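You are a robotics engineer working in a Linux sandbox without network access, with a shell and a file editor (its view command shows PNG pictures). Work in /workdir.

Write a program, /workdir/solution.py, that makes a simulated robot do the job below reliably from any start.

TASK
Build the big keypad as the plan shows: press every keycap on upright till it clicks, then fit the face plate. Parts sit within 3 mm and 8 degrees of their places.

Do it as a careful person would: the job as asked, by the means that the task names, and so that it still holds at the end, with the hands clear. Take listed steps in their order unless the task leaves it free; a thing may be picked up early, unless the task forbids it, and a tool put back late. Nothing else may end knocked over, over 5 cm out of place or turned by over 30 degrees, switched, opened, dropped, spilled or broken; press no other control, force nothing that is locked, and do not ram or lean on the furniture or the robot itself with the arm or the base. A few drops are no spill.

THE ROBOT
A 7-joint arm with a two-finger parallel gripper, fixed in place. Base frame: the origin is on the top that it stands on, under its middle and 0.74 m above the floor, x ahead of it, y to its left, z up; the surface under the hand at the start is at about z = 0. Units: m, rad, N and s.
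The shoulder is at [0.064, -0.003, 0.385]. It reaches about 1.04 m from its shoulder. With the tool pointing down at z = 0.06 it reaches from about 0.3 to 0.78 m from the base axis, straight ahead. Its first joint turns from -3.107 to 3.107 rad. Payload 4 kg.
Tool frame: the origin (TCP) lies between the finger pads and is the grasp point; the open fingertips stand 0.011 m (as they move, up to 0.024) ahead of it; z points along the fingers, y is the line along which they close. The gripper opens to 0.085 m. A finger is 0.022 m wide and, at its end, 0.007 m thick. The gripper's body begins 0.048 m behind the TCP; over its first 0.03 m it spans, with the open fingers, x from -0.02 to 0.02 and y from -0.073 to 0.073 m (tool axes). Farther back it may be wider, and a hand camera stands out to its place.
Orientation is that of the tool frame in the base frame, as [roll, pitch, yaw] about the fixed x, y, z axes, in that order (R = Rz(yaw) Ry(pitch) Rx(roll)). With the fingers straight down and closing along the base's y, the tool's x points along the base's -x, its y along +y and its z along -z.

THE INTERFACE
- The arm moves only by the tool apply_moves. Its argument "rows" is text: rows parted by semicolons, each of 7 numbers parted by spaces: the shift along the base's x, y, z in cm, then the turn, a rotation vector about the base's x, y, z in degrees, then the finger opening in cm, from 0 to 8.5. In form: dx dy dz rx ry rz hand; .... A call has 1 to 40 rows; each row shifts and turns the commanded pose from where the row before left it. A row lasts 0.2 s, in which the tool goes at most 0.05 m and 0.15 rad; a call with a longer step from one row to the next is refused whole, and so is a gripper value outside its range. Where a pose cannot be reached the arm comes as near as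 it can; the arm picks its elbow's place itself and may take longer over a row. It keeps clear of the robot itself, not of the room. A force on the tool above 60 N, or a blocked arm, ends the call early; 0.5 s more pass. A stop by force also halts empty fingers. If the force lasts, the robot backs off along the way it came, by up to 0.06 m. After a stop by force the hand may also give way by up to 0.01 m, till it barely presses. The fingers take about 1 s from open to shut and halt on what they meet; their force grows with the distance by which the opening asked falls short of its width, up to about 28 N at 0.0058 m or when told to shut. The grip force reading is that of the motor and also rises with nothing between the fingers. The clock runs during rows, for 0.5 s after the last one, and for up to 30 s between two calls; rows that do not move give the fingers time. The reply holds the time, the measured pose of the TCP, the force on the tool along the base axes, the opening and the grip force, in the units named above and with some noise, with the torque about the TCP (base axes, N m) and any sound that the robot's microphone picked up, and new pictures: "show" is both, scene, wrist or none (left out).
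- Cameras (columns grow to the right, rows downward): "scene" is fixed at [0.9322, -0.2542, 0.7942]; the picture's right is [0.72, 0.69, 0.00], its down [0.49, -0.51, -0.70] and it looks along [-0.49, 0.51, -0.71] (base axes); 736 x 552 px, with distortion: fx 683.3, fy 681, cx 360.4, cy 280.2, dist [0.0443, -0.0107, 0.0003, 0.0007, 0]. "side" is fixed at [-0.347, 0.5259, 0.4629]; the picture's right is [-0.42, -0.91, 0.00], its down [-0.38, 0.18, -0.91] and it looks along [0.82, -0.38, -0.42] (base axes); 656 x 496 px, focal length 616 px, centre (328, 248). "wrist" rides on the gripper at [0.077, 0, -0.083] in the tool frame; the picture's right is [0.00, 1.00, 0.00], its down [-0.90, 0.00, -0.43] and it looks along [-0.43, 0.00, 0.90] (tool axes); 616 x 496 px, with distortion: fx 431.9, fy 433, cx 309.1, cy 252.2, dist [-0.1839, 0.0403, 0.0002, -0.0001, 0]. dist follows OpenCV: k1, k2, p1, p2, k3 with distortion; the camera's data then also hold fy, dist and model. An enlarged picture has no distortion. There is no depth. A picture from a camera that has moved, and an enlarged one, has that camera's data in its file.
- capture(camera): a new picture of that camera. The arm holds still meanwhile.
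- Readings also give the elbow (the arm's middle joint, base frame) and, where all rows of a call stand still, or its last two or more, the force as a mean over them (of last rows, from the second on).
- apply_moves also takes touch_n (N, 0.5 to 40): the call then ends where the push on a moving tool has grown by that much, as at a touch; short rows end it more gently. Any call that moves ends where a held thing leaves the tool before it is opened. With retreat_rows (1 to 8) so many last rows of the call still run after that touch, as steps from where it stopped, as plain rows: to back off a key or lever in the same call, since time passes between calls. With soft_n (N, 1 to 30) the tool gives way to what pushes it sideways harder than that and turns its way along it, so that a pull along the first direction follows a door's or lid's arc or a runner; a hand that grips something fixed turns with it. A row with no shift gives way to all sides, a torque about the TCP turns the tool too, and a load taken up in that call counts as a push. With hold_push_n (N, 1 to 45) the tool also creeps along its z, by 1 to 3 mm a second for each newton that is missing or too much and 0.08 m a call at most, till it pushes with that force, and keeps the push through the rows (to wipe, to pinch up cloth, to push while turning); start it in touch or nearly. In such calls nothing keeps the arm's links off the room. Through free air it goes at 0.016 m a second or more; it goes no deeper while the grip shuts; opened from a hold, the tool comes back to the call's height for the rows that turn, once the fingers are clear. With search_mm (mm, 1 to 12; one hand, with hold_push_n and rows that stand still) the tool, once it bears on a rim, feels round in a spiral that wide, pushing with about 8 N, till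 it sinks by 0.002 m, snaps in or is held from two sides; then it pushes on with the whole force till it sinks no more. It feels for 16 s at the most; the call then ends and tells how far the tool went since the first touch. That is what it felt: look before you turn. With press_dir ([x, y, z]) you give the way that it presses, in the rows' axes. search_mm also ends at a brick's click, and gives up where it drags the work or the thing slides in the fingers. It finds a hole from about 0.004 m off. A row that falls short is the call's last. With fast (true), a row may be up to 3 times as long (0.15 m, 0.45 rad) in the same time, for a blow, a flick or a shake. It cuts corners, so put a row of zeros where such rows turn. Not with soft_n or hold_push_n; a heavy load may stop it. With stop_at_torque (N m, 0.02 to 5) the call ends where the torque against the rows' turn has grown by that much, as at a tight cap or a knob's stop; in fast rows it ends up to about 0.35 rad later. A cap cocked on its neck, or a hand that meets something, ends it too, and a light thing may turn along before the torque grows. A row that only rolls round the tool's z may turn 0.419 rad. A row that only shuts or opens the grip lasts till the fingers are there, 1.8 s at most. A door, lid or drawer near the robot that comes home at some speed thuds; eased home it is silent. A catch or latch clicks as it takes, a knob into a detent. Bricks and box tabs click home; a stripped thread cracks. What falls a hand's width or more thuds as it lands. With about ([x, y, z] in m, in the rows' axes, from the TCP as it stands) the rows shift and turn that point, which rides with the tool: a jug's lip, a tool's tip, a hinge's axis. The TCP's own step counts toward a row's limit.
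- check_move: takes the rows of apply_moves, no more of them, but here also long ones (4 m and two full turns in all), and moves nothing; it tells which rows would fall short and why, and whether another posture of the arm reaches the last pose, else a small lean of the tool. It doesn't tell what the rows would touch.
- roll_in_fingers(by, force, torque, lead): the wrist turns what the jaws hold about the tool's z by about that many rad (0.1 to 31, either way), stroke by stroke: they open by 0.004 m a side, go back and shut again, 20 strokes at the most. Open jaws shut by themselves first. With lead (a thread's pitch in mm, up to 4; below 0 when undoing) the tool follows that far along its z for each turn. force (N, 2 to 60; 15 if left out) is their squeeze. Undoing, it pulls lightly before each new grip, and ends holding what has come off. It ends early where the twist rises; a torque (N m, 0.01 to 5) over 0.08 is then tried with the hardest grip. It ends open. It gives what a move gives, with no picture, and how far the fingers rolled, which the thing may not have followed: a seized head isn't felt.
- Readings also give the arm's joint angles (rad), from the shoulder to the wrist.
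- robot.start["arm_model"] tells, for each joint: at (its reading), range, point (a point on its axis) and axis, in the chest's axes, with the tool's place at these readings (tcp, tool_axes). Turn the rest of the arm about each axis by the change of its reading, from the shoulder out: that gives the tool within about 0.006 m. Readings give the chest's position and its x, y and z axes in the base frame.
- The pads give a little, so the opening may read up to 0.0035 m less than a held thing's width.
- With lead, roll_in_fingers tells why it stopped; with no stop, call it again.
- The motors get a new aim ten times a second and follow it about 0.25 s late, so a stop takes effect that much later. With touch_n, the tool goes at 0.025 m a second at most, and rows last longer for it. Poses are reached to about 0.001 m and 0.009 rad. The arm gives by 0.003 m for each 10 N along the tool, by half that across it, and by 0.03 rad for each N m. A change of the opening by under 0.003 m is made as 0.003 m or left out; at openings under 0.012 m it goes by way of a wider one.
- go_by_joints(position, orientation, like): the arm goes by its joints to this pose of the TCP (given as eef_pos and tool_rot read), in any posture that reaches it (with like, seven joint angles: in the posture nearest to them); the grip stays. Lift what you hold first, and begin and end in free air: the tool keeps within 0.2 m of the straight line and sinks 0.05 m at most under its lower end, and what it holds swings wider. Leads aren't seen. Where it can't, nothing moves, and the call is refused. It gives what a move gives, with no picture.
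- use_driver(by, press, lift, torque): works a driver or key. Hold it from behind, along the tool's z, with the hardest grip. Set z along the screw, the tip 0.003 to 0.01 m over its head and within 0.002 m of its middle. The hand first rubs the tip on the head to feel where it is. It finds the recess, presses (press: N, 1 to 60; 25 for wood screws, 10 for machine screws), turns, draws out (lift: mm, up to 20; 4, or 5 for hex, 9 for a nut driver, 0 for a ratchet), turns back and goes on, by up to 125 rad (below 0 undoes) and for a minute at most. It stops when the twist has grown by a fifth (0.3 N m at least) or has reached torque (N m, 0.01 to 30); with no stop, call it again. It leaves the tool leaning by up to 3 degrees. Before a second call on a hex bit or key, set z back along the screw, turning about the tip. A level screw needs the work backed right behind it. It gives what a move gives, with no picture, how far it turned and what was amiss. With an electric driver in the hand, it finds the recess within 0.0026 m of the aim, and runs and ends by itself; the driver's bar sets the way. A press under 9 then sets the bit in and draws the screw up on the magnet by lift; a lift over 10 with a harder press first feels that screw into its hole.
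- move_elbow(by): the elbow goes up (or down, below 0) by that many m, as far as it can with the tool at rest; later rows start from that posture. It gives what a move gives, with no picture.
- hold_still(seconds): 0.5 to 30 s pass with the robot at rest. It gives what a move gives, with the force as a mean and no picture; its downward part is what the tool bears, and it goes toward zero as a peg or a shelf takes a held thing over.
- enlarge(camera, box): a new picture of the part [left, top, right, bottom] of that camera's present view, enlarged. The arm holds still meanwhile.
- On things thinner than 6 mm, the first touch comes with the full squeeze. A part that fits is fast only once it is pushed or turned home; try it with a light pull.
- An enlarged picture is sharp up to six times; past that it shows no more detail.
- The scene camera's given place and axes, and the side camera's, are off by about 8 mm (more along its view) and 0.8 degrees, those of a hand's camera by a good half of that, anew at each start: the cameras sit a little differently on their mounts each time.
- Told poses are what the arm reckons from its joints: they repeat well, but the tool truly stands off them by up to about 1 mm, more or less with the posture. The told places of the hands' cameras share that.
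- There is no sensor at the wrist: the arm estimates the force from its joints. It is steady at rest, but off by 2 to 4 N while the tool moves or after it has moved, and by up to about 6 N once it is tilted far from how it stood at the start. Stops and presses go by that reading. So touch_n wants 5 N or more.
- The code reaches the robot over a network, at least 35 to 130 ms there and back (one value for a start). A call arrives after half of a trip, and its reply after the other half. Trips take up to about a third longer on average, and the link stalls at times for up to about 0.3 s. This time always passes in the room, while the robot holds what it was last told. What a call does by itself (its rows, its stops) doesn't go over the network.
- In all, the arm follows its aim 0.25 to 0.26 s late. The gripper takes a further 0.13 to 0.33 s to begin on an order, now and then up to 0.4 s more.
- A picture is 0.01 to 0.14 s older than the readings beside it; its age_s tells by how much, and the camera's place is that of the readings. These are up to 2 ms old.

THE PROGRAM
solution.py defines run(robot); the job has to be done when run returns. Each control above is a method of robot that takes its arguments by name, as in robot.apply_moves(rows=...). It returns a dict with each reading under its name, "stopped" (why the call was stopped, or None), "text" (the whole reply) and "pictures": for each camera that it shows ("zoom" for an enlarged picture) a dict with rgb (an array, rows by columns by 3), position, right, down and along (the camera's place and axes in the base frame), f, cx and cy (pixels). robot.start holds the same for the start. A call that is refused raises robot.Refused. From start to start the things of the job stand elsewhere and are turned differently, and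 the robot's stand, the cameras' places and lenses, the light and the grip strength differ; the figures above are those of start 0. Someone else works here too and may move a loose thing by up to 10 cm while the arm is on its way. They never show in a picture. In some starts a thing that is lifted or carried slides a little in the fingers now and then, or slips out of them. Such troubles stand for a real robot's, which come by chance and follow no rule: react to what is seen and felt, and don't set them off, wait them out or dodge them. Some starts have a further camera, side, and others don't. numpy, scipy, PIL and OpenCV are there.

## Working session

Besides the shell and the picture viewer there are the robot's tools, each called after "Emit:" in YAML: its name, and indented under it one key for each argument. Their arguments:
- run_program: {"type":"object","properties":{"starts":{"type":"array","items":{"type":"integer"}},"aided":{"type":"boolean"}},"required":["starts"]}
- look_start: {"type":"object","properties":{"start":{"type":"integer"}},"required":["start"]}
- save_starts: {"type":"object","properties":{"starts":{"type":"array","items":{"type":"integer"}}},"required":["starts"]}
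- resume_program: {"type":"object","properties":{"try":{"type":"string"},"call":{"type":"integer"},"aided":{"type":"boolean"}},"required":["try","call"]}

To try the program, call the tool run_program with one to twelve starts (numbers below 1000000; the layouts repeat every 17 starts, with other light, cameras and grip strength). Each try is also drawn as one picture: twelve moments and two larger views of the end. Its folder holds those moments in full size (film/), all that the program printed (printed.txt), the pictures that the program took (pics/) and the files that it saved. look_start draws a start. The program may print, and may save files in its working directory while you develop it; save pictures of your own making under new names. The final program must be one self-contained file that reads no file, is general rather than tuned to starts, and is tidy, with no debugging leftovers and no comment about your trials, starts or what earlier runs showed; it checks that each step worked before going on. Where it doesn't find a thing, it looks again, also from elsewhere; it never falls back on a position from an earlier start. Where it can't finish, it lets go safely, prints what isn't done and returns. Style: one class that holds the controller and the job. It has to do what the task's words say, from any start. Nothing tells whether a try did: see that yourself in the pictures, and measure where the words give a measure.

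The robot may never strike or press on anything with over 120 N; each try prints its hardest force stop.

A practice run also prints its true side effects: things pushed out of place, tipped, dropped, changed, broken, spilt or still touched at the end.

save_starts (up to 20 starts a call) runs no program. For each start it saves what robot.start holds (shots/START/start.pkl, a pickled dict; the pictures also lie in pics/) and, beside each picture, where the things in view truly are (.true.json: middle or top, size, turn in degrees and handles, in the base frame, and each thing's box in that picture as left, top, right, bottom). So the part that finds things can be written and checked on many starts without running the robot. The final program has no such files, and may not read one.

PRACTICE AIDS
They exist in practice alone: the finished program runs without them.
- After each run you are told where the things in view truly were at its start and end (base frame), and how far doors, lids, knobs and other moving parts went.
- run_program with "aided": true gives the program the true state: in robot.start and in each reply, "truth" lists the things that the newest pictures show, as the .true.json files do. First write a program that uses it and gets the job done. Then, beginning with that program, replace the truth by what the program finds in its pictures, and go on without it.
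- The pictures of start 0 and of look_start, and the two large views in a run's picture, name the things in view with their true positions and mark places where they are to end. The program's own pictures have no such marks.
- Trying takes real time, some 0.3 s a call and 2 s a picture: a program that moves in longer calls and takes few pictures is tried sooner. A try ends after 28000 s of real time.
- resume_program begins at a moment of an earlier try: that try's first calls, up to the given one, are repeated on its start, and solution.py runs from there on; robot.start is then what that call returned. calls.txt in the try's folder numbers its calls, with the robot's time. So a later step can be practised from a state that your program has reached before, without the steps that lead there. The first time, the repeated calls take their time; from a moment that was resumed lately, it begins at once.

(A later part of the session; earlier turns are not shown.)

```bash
        """By how much the wrist is neither too near the shoulder nor too far from it."""
        span = np.linalg.norm(self.wrist_of(tool) - self.shoulder)
        return min(span - 0.255, self.upper_arm + self.forearm - 0.01 - span)

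    def reachable(self, tool):
        return self.reach_margin(tool) > 0 and abs(self.twist_of(tool)) < 2.85

    def passable(self, poses, opening):
        rows = self.rows(poses, opening)
        return "would fall short" not in self.robot.check_move(rows=";".join(rows))

    def route(self, end, height, timing):
        """Poses that swing round the shoulder to the end, no lower than height on the way.

        The hand turns within the part of the way that timing names, and never through the
        stop of the last joint.
        """
        def polar(tool):
            heading, lean, roll = angles_of(tool)
            x, y, z = tool[:3, 3]
            azimuth = self.azimuth((x, y))
            radius = np.linalg.norm((x, y) - self.shoulder[:2])
            return np.array([azimuth, radius, max(z, height), wrap(heading - azimuth), lean, roll])

        first, last = polar(self.tool), polar(end)
        last[0] = first[0] + wrap(last[0] - first[0])
        joint = self.reading["joint angles"][-1]
        first[3] = joint + wrap(first[3] - joint)
        count = 2 + int(max(apart(self.tool, end) / 0.035, np.abs(last - first)[3:].max() / 0.3))
        poses = []
        for part in np.linspace(0, 1, min(count, 20)):
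            parts = np.repeat([part, np.interp(part, timing, (0, 1))], 3)
            azimuth, radius, z, twist, lean, roll = first + (last - first) * parts
            x, y = self.shoulder[:2] + radius * np.array([np.cos(azimuth), np.sin(azimuth)])
            poses.append(shift(x, y, z) @ attitude(azimuth + twist, lean, roll))
        return poses + [end]

    def travel(self, end, height=0.1):
        """Bring the tool to a pose by a way that passes over the things on the table."""
        if apart(self.tool, end) < 0.01 and close_to(self.tool, end, 0.1, 0.15):
            return self.move([end])
        routes = [self.route(end, height, timing) for timing in ((0, 1), (0.5, 1), (0, 0.5), (0.35, 0.65))]
        for poses in sorted(routes, key=lambda poses: -min(0.02, *map(self.reach_margin, poses))):
            if self.passable(poses, self.opening):
                return self.move(poses)
        return False

    def straighten_arm(self):
        """Go to an easy posture above the table, with the elbow up and the last joint centred."""
        azimuth = self.azimuth(self.tool[:3, 3] if self.board is None else self.board[:3, 3])
        x, y = self.shoulder[:2] + 0.42 * np.array([np.cos(azimuth), np.sin(azimuth)])
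        if self.tool[2, 3] < 0.17:
            self.move([self.tool @ shift(z=self.tool[2, 3] - 0.17)])
        rotation = Rotation.from_matrix(attitude(azimuth, 0)[:3, :3])
        try:
            self.note(self.robot.go_by_joints(position=[x, y, 0.2], orientation=rotation.as_euler("xyz").tolist(),
                                              like=[azimuth, 0.55, 0, 1.8, 0, 0.8, 0]))
        except self.robot.Refused:
            pass

    def go(self, end):
        """Travel with an empty hand, by way of an easy posture if the arm needs one."""
        if self.travel(end):
            return True
        self.straighten_arm()
        return self.travel(end)

    # ------------------------------------------------------------ looking

    def picture(self):
        return make_view(self.robot.capture(camera="wrist")["pictures"]["wrist"], self.mount)

    def close_up(self, pose, half):
        """An enlarged picture of what lies within half of a pose."""
        self.lens.camera = self.tool @ self.camera_on_tool @ self.mount
        pixels = project(self.lens, apply(pose, grid(half, half).reshape(-1, 3)))
        corners = np.clip([pixels.min(0), pixels.max(0)], 0, self.lens.size).astype(int)
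        if np.any(corners[1] - corners[0] < 40):
            return self.picture()
        reply = self.robot.enlarge(camera="wrist", box=corners.ravel().tolist())
        return make_view(reply["pictures"]["zoom"], self.mount)

    def aim(self, point, distance, twist, lean):
        """The tool's pose at which the hand's camera has a point in the middle of its picture."""
        tool = attitude(self.azimuth(point) + twist, lean)
        return shift(*(point - apply(tool @ self.camera_on_tool, (0, 0, distance)))) @ tool

    def look_at(self, point, distance, twist=0.0, lean=0.44):
        """A picture of a point, from as near to the wished attitude as the arm can get."""
        changes = sorted(product(np.arange(-1.2, 1.3, 0.4), np.arange(-0.6, 0.5, 0.1)),
                         key=lambda change: 0.4 * abs(change[0]) + abs(change[1]))
        poses = [self.aim(np.asarray(point), distance, twist + more_twist, lean + more_lean)
                 for more_twist, more_lean in changes]
        self.opening = WIDE_OPEN
        for pose in [pose for pose in poses if self.reachable(pose) and self.reach_margin(pose) > 0.01][:3]:
            if self.go(pose):
                self.move([self.tool])
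                return self.picture()
        return None

    def board_guesses(self):
        """Places where the fixed cameras see something like the board, then all round the arm."""
        for camera in ("scene", "side"):
            if camera in self.robot.start["pictures"]:
                view = make_view(self.robot.capture(camera=camera)["pictures"][camera])
                yield match_pattern(view, (*self.shoulder[:2], BOARD_HEIGHT), 0.7, greenness, board_pattern)[:3, 3]
        first = self.azimuth(self.tool[:3, 3])
        for azimuth in first + np.array([0, 0.5, -0.5, 1.0, -1.0]):
            yield np.r_[self.shoulder[:2] + 0.45 * np.array([np.cos(azimuth), np.sin(azimuth)]), BOARD_HEIGHT]

    def find_board(self):
        for guess in self.board_guesses():
            view = self.look_at(guess, 0.3)
            board = view and see_board(view, guess, 0.2)
            if board is not None and self.calibrate(board):
                return True
        return False

    def calibrate(self, board):
        """Find the board's exact pose and how the hand's camera sits, from views all round."""
        middle = apply(board, (*CIRCUIT[:2], 0))
        views, boards = [], []
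        for twist, lean in ((0, 0.5), (0, -0.2), (-1.5, 0.15), (0, 0.15), (1.5, 0.15)):
            view = self.look_at(middle, 0.22, twist, lean)
            seen = view and see_board(view, board[:3, 3], 0.06)
            if seen is not None:
                views.append(view)
                boards.append(seen)
        if len(views) < 3:
            return False
        traces = [trace_edges(view, seen, circuit_edges(view, seen), greenness, 0.0015)
                  for view, seen in zip(views, boards)]

        def errors(amounts):
            mount, pose = nudge(self.mount, amounts[:6]), nudge(boards[0], amounts[6:], LEVEL_AXES)
            return np.concatenate([edge_errors(trace, view.told @ mount, pose)
                                   for view, trace in zip(views, traces)])

        amounts = least_squares(errors, np.zeros(10), loss="soft_l1", f_scale=0.0004, x_scale=0.001).x
        if np.median(np.abs(errors(amounts))) > 0.0006:
            return False
        self.mount, self.board = nudge(self.mount, amounts[:6]), nudge(boards[0], amounts[6:], LEVEL_AXES)
        return True

    def table_height(self):
        return self.board[2, 3] - BOARD_HEIGHT

    def seat(self, name):
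        return self.board @ shift(*SEATS[name], SEATED_TOP)

    def take_stock(self, view):
        """Note the loose keycaps and the plate that a picture shows."""
        lying = self.table_height() + TRAY_FLOOR
        centre = meet_plane(view.camera[:3, 3], view.camera[:3, 2], lying + KEY_HEIGHT)
        keys = see_keys(view, shift(*centre), 0.34)
        if apart(self.board, shift(*centre)) < 0.2:
            keys += see_keys(view, self.board @ shift(z=SEATED_TOP), 0.11)
        self.keys.update({key.name: key.pose for key in distinct(keys) if key.name not in self.seated})
        if self.plate is None:
            self.plate = see_plate(view, (*centre[:2], lying + PLATE_THICKNESS), 0.2)

    def survey(self, found, first=None):
        """Look from one place after another, beginning at first, till found() is true."""
        places = [apply(self.board, (x, y, 0)) for x, y in LOOKOUTS]
        if first is not None:
            places = sorted(places + [first[:3, 3]], key=lambda place: apart(shift(*place), first))
        for twist, (x, y, _) in product((0.0, 1.0), places):
            if found():
                break
            view = self.look_at((x, y, self.table_height() + KEY_HEIGHT), 0.3, twist)
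            if view:
                self.take_stock(view)
        return found()

    # ------------------------------------------------------------ grasping

    def board_obstacles(self):
        points = [walls(self.board, BOARD_WOOD, -BOARD_HEIGHT, 0)]
        for x, y in DOWELS:
            points += [walls(self.board, (x, y, 0.008, 0.008), 0, POST_TOP),
                       walls(self.board, (x, y, 0.003, 0.003), POST_TOP, DOWEL_TOP)]
        return np.vstack(points)

    def obstacles(self, name):
        """Points on all that is known to stand on the table, but for the named part."""
        points = [self.board_obstacles()]
        keys = {**self.keys, **{other: self.seat(other) for other in self.seated}}
        points += [walls(pose, KEY_FACE, -KEY_HEIGHT, 0) for other, pose in keys.items() if other != name]
        if self.plate is not None and name != "plate":
            points += [walls(self.plate, PLATE, -PLATE_THICKNESS, 0), walls(self.plate, DISPLAY, 0, DISPLAY_HEIGHT)]
        return np.vstack(points)

    def way_out(self, grasp):
        """Two poses from a grasp on: straight up past the neighbours, then back along the fingers."""
        raised = shift(z=0.018) @ grasp
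        return [raised, raised @ shift(z=-0.045)]

    def plan_grasp(self, name, face, seat, sides, depths, opening):
        """The easiest way to take a part by the block under a face, so as to set it on its seat."""
        obstacles, posts = self.obstacles(name), self.board_obstacles()
        obstacles = obstacles[np.argsort(np.linalg.norm(obstacles - face[:3, 3], axis=1))[:2500]]
        failures = [grasp for grasp in self.failed_grasps if apart(grasp.face, face) < 0.008]
        plans = []
        for side, lean, depth in product(sides, np.radians(np.arange(-30, 56, 5)), depths):
            grip = pinch(side * np.pi / 2, lean, depth)
            grasp, placed = face @ grip, seat @ grip
            if not all(map(self.reachable, [grasp] + self.way_out(grasp))):
                continue
            direct = self.can_place(placed, posts)
            cost = (abs(lean) + 0.08 * abs(self.twist_of(grasp)) + 30 * (depths[0] - depth)
                    + (0.06 * abs(self.twist_of(placed)) if direct else 0.5)
                    + 150 * max(0, 0.004 - clearance(grasp, opening, obstacles))
                    + sum(1.0 if failure.side % 2 == side % 2 else 0 for failure in failures)
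                    + sum(0.5 if failure.side == side and abs(failure.lean - lean) < 0.1 else 0
                          for failure in failures))
            plans.append(SimpleNamespace(face=face, side=side, lean=lean, depth=depth, grip=grip, cost=cost))
        return sorted(plans, key=lambda plan: plan.cost)

    def can_place(self, tool, posts):
        return (self.reachable(tool) and abs(angles_of(tool)[1]) < 0.55
                and clearance(tool, SEAT_OPENING, posts) > 0.0015)

    def first_passable(self, plans, opening):
        """The first plan that the arm can follow, with some play, clear of itself and its stand."""
        for plan in [plan for plan in plans if plan.depth == plans[0].depth][:30]:
            grasp = plan.face @ plan.grip
            raised, ready = self.way_out(grasp)
            play = [shift(x, y) @ grasp for x, y in ((0.002, 0.002), (0.002, -0.002), (-0.002, -0.002), (-0.002, 0.002))]
            for timing in ((0, 1), (0, 0.5), (0.5, 1)):
                poses = self.route(ready, 0.1, timing)
                if min(map(self.reach_margin, poses)) > -0.005:
                    break
            if self.passable(poses + [raised] + play + [raised], opening):
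                return plan
        return None

    def grasp(self, plan, face, width):
        """Come down on a part from the ready pose, take it and lift it; tells whether it is held."""
        grasp = face @ plan.grip
        raised, ready = self.way_out(grasp)
        if self.move([ready, shift(z=0.004) @ raised], step=0.012, touch_n=2 * TOUCH) and self.settle(raised, 0.001, 0.02):
            if not self.move([grasp], step=0.004, touch_n=TOUCH):
                self.move([shift(z=0.0007) @ self.tool])
            if fingertip_height(inverse(face) @ self.tool) < -0.0045:
                opening = self.opening
                self.set_opening(0.0)
                if self.holds(width):
                    self.held = inverse(self.tool) @ face
                    if self.move(self.way_out(self.tool), step=0.015) and self.holds(width):
                        return True
                    self.put_down_here()
                    return False
                self.set_opening(opening)
        self.failed_grasps.append(plan)
        self.move(self.way_out(self.tool))
        return False

    def put_down_here(self):
        """Lower whatever the fingers hold till it rests on something, let go and draw back."""
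        width = self.reading["gripper_width"]
        if self.opening == 0 and width > 0.003:
            drop = fingertip_height(self.tool) - self.table_height()
            if not self.move([shift(z=-drop) @ self.tool], step=0.004, touch_n=TOUCH):
                self.move([shift(z=0.0005) @ self.tool])
            self.set_opening(min(width + 0.008, WIDE_OPEN))
        self.move(self.way_out(self.tool))

    def carry(self, held, target, thickness):
        """Carry a part, level and clear of the dowels, to above its target."""
        top = self.board[2, 3] + CARRY_HEIGHT + thickness
        end = levelled(target, top) @ inverse(held)
        return self.travel(end, end[2, 3])

    def set_aside(self, held, thickness):
        """Set a keycap down on the free table before the board, where it is easy to take anew."""
        obstacles = self.obstacles(None)
        spots = [apply(self.board, (x, y, 0)) for y in (-0.16, -0.22) for x in (0.08, 0.0, 0.16, -0.06)]
        for x, y, _ in spots:
            if np.linalg.norm(obstacles[:, :2] - (x, y), axis=1).min() < 0.055:
                continue
            spot = shift(x, y, self.table_height() + thickness)
            targets = [spot @ turn(z=yaw) for yaw in np.radians(np.arange(0, 360, 15))]
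            target = min(targets, key=lambda target: abs(self.twist_of(target @ inverse(held))))
            if self.reachable(target @ inverse(held)) and self.carry(held, target, thickness):
                self.put_down_here()
                return target
        self.put_down_here()
        return None

    # ------------------------------------------------------------ the keycaps

    def plan_key(self, name):
        return self.plan_grasp(name, self.keys[name], self.seat(name), range(4), (0.0105, 0.007), KEY_OPENING)

    def pick_key(self, name):
        """Look closely at a keycap and take it; gives its pose in the hand, or None."""
        expected = self.keys[name]
        plans = self.plan_key(name)
        plan = plans and self.first_passable(plans, KEY_OPENING)
        self.opening = KEY_OPENING
        if not plan or not self.go(self.way_out(expected @ plan.grip)[1]):
            self.straighten_arm()
            return None
        face = measure_key(self.close_up(expected, 0.032), name, expected, ALL_AXES)
        if face is None:
            self.last_seen = self.keys.pop(name)
            return None
        self.keys[name] = face = levelled(face) if tilt_of(face) < 0.1 else face
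        if not close_to(face, expected, 0.012, 0.15):
            return None
        if not self.grasp(plan, face, 2 * KEY_FACE[2]):
            return None
        del self.keys[name]
        return self.held

    def measure_held_key(self, name, held):
        """Where a keycap now sits in the fingers: it can only slide and swivel between the pads."""
        expected = self.tool @ held
        swivel = 3 + np.abs(held[1, :2]).argmax()
        face = measure_key(self.close_up(expected, 0.028), name, expected, LEVEL_AXES + [swivel])
        return None if face is None else inverse(self.tool) @ face

    def press_on(self, name, held):
        """Carry a keycap to its stem and press it till it clicks; tells whether it did."""
        seat, posts = self.seat(name), self.board_obstacles()
        for _ in range(3):
            if not self.can_place(seat @ inverse(held), posts) or not self.carry(held, seat, KEY_HEIGHT):
                break
            measured = self.measure_held_key(name, held) if self.holds(2 * KEY_FACE[2]) else None
            if measured is None:
                break
            held = measured
            home = seat @ inverse(held)
            if not self.can_place(home, posts) or fingertip_height(home) < self.board[2, 3] + 0.004:
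                break
            over_stem = shift(z=STEM_TOP + KEY_HEIGHT - SEATED_TOP + 0.004) @ home
            if self.move([shift(z=0.022) @ over_stem, over_stem], step=0.008, touch_n=2 * TOUCH):
                self.settle(over_stem, 0.0006, 0.01)
                self.move([shift(z=-0.002) @ home], step=0.002, touch_n=TOUCH)
                for force in PUSHES:
                    if self.clicked() or self.push_down(force, search_mm=4):
                        self.set_opening(SEAT_OPENING)
                        self.move([shift(z=0.035) @ self.tool], step=0.015)
                        return True
            self.move([shift(z=0.03) @ self.tool], step=0.015)
        self.last_seen = self.tool @ held
        if self.reading["gripper_width"] > 0.003:
            spot = self.set_aside(held, KEY_HEIGHT)
            if spot is not None:
                self.keys[name] = spot
        return False

    def check_keys(self):
        """Look at the board; the names of the keycaps that are seen upright on their stems."""
        good = set()
        for twist in (0.0, 0.8):
            if len(good) < len(SEATS) and self.look_at(apply(self.board, (*CIRCUIT[:2], SEATED_TOP)), 0.2, twist):
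                view = self.close_up(self.board @ shift(*CIRCUIT[:2], SEATED_TOP), 0.085)
                for name in SEATS:
                    pose, score = fit_key(view, name, self.seat(name), LEVEL_AXES, edge_reach=0.0012)
                    if score > KEY_LIKENESS and close_to(pose, self.seat(name), 0.003, 0.1):
                        good.add(name)
        return good

    def mount_keys(self):
        """Press all keycaps on, those first that are easiest to take."""
        self.last_seen = None
        tries = dict.fromkeys(SEATS, 0)
        while True:
            if len(self.seated) == len(SEATS):
                self.seated = self.check_keys()
            wanted = [name for name in SEATS if name not in self.seated and tries[name] < 8]
            if not wanted:
                return len(self.seated) == len(SEATS)
            if not self.survey(lambda: all(name in self.keys for name in wanted), self.last_seen):
                for name in wanted:
                    tries[name] += 0 if name in self.keys else 4
                wanted = [name for name in wanted if name in self.keys]
            if wanted:
                name = min(wanted, key=lambda name: min([plan.cost for plan in self.plan_key(name)], default=9))
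                tries[name] += 1
                held = self.pick_key(name)
                if held is not None and self.press_on(name, held):
                    self.seated.add(name)

    # ------------------------------------------------------------ the face plate

    def plate_seat(self):
        return self.board @ shift(z=POST_TOP + PLATE_THICKNESS)

    def look_at_plate(self, expected):
        """Look at the plate from above; gives its pose, or None if it isn't about there."""
        view = self.look_at(expected[:3, 3], 0.26)
        return view and see_plate(view, expected[:3, 3], 0.12)

    def measure_plate(self, expected):
        """The plate's exact pose, from close by, or None if it isn't about where it is expected."""
        plate, share = fit_plate(self.picture(), expected)
        return plate if share > 0.15 else None

    def pick_plate(self):
        """Take the plate by its display; gives its pose in the hand, or None."""
        display = shift(*DISPLAY[:2], DISPLAY_HEIGHT)
        plans = self.plan_grasp("plate", self.plate @ display, self.plate_seat() @ display, (0, 2), (0.018,),
                                DISPLAY_OPENING)
        plan = plans and self.first_passable(plans, DISPLAY_OPENING)
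        self.opening = DISPLAY_OPENING
        if not plan or not self.go(self.way_out(plan.face @ plan.grip)[1]):
            self.straighten_arm()
            return None
        plate = self.measure_plate(self.plate)
        if plate is None or not self.grasp(plan, plate @ display, 2 * DISPLAY[3]):
            return None
        return self.held @ inverse(display)

    def lay_plate(self, held):
        """Carry the plate over the dowels and lower it onto them."""
        seat = self.plate_seat()
        over_dowels = shift(z=DOWEL_TOP - POST_TOP + 0.005) @ seat
        for _ in range(4):
            if not self.carry(held, seat, PLATE_THICKNESS + 0.008) or not self.holds(2 * DISPLAY[3]):
                break
            for _ in range(3):
                plate = self.measure_plate(self.tool @ held)
                if plate is None or close_to(plate, over_dowels, 0.0006, 0.004):
                    break
                held = inverse(self.tool) @ plate
                self.move([over_dowels @ inverse(held)], step=0.006, touch_n=2 * TOUCH)
                self.settle(over_dowels @ inverse(held), 0.0004, 0.002)
            if plate is None:
                break
            self.move([shift(z=seat[2, 3] - plate[2, 3] - 0.001) @ self.tool], step=0.002, touch_n=TOUCH)
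            plate = self.measure_plate(self.tool @ held)
            if plate is not None and close_to(plate, seat, 0.0025, 0.025):
                self.set_opening(DISPLAY_OPENING)
                self.move(self.way_out(self.tool), step=0.015)
                return
            self.move([shift(z=0.03) @ self.tool], step=0.006)
        self.put_down_here()

    def mount_plate(self):
        for _ in range(8):
            last_seen = self.plate
            self.plate = None if last_seen is None else self.look_at_plate(last_seen)
            if not self.survey(lambda: self.plate is not None, last_seen):
                return False
            if close_to(self.plate, self.plate_seat(), 0.002, 0.015):
                return True
            held = self.pick_plate()
            if held is not None:
                self.lay_plate(held)
                self.plate = levelled(self.tool @ held, self.plate_seat()[2, 3])
        return False

    # ------------------------------------------------------------ the job

    def build(self):
        """Do the job; gives what is left undone, or None."""
        self.straighten_arm()
        if not self.find_board():
            return "the switch board was not found, so nothing is built"
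        if not self.mount_keys():
            missing = ", ".join(name for name in SEATS if name not in self.seated)
            return f"keycaps {missing} are not on, so the face plate is not fitted either"
        if not self.mount_plate():
            return "all keycaps are on, but the face plate is not fitted"
        return None


def run(robot):
    builder = KeypadBuilder(robot)
    undone = builder.build()
    print(f"Not done: {undone}." if undone else "The keypad is built.")
EOF
cat > debug.py <<'EOF'


# ======== development tracing ========
import time as _time, pickle as _pickle, traceback as _tb
_plain_run = run
def _fmt(v):
    if isinstance(v, np.ndarray) and v.shape == (4, 4):
        e = np.degrees(Rotation.from_matrix(v[:3, :3]).as_euler("ZYX"))
        return "<%.1f %.1f %.1f|%.1f %.1f %.1f>" % (*(v[:3, 3] * 1000), *e)
    if isinstance(v, SimpleNamespace):
        if hasattr(v, "side"): return "plan(side %d lean %.0f depth %.1f cost %.2f)" % (v.side, np.degrees(v.lean), v.depth * 1000, v.cost)
        if hasattr(v, "name"): return "%s:%.2f%s" % (v.name, v.score, _fmt(v.pose))
        return "view"
    if isinstance(v, (list, tuple, set)): return "[" + " ".join(_fmt(x) for x in list(v)[:12]) + "]" if len(v) <= 12 else "[..%d]" % len(v)
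    if isinstance(v, np.ndarray): return str(v.round(3).tolist()) if v.size < 8 else "arr"
    if isinstance(v, float): return "%.4g" % v
    if callable(v): return "fn"
    return str(v)
class _Proxy:
    def __init__(self, r): self._r = r; self.start = r.start; self.Refused = r.Refused; self.n = 0; self.log = []; self.t = 0; self.elbow = 0
    def __getattr__(self, name):
        f = getattr(self._r, name)
        def call(**kw):
            rep = f(**kw); self.n += 1
            self.log.append((self.n, name, kw, {k: v for k, v in rep.items() if k != "pictures"}, {c: {k: v for k, v in p.items() if k != "rgb"} for c, p in rep.get("pictures", {}).items()}))
            if "time" in rep: self.t = rep["time"]
            if name == "check_move":
                if "would fall short" in rep: print("      #%d check: %s" % (self.n, rep["would fall short"][:150]))
            elif "eef_pos" in rep and (rep["stopped"] or "heard" in rep or "hold_push_n" in kw or name != "apply_moves"):
                print("      #%d %s %s pos %s F %s w %s heard %s went %s stop: %s" % (self.n, name, {k: v for k, v in kw.items() if k not in ("rows", "press_dir", "position", "orientation", "like")}, rep["eef_pos"], rep["wrist_force"], rep["gripper_width"], rep.get("heard"), rep.get("the tool went since the first touch"), str(rep["stopped"])[:110]))
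            return rep
        return call
def _trace(owner, name, P, depth=[0]):
    f = owner[name] if isinstance(owner, dict) else getattr(owner, name)
    def g(*a, **k):
        n0 = P.n; depth[0] += 1
        try: r = f(*a, **k)
        finally: depth[0] -= 1
        print("  " * depth[0] + "%s(%s) #%d-%d t%.0f -> %s" % (name, " ".join(_fmt(x) for x in a if not isinstance(x, KeypadBuilder)), n0, P.n, P.t, _fmt(r)))
        if name == "calibrate": print("  MOUNT", _fmt(a[0].mount), "BOARD", _fmt(a[0].board)); P.mount = a[0].mount; P.board = a[0].board
        if name == "take_stock": print("  STOCK", " ".join(n + _fmt(p) for n, p in a[0].keys.items()), "plate", _fmt(a[0].plate))
        return r
    if isinstance(owner, dict): owner[name] = g
    else: setattr(owner, name, g)
def run(robot):
    P = _Proxy(robot); P.mount = P.board = None
    for n in "calibrate take_stock first_passable grasp put_down_here set_aside measure_held_key press_on pick_key check_keys look_at_plate measure_plate pick_plate lay_plate straighten_arm look_closely find_toppled right_key thumb_press recheck_board".split():
        if hasattr(KeypadBuilder, n): _trace(KeypadBuilder, n, P)
    _trace(_plain_run.__globals__, "measure_key", P)
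    try: _plain_run(P)
    except Exception: _tb.print_exc(); raise
    finally:
        _pickle.dump(dict(log=P.log, mount=P.mount, board=P.board), open("log.pkl", "wb")); print("cpu", _time.process_time())
EOF
cat > mk.sh <<'EOF'
cd /workdir/dev; cat part1.py part2.py > main.py; if [ "$1" = final ]; then cp main.py ../solution.py; else cat main.py debug.py > ../solution.py; fi; python3 -m py_compile ../solution.py
EOF
sh mk.sh; cat > t1.py <<'EOF'
from main import *
import pickle,json,time,glob
from geo import load
for i in range(17):
    s=pickle.load(open(f'../shots/{i}/start.pkl','rb'))
    v=make_view(s['pictures']['wrist']); c=meet_plane(v.camera[:3,3],v.camera[:3,2],0.018)
    t0=time.time(); ks=see_keys(v,shift(*c),0.34); t1=time.time()
    g=[match_pattern(make_view(s['pictures'][c]),(0.06,0,BOARD_HEIGHT),0.7,greenness,board_pattern)[:2,3].round(2) for c in('scene','side')]
    print(i,f'{t1-t0:.1f} {time.time()-t1:.1f}',*g,' '.join(f'{k.name}:{k.score:.2f}' for k in ks))
EOF
python3 t1.py
```

```text
0 2.0 1.5 [0.45 0.27] [0.44 0.28] 6:0.99 9:0.99
1 2.6 1.5 [ 0.27 -0.38] [ 0.27 -0.43] 3:0.98 5:0.96 6:0.85
2 1.5 1.5 [0.45 0.25] [0.48 0.68] 3:0.99 8:0.99 5:0.98 Cancel:0.93
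3 0.8 1.5 [0.44 0.28] [0.46 0.27] 3:0.98 5:0.98 8:0.98
4 1.9 1.5 [0.42 0.28] [0.46 0.26] 8:0.99 3:0.98 5:0.97
5 1.1 1.5 [0.47 0.27] [0.47 0.26] 3:0.98 8:0.96
6 0.7 1.6 [0.44 0.26] [0.44 0.27] 3:0.99 8:0.98 5:0.97
7 1.0 1.7 [0.45 0.25] [0.44 0.26] 8:0.98 3:0.98 5:0.96 6:0.86
8 1.0 1.1 [0.43 0.27] [0.43 0.28] 8:0.98 5:0.97 3:0.90 6:0.88
9 0.8 1.4 [0.45 0.28] [0.44 0.27] 3:0.98 8:0.93
10 0.8 1.6 [0.46 0.29] [0.46 0.26] 3:0.99 8:0.99 5:0.96
11 1.9 1.1 [0.45 0.26] [0.44 0.28] 3:0.98 8:0.98
12 2.0 1.1 [0.46 0.27] [0.47 0.27] 6:0.99 2:0.99 9:0.99 Confirm:0.96 3:0.95
13 0.9 1.1 [0.51 0.26] [0.5  0.27] 3:0.98 5:0.97 8:0.93
14 0.5 1.1 [0.46 0.26] [0.47 0.27] 3:0.97 8:0.97
15 1.0 1.2 [0.45 0.28] [0.44 0.27] 3:0.96
16 0.4 1.2 [0.44 0.26] [0.46 0.27] 
```

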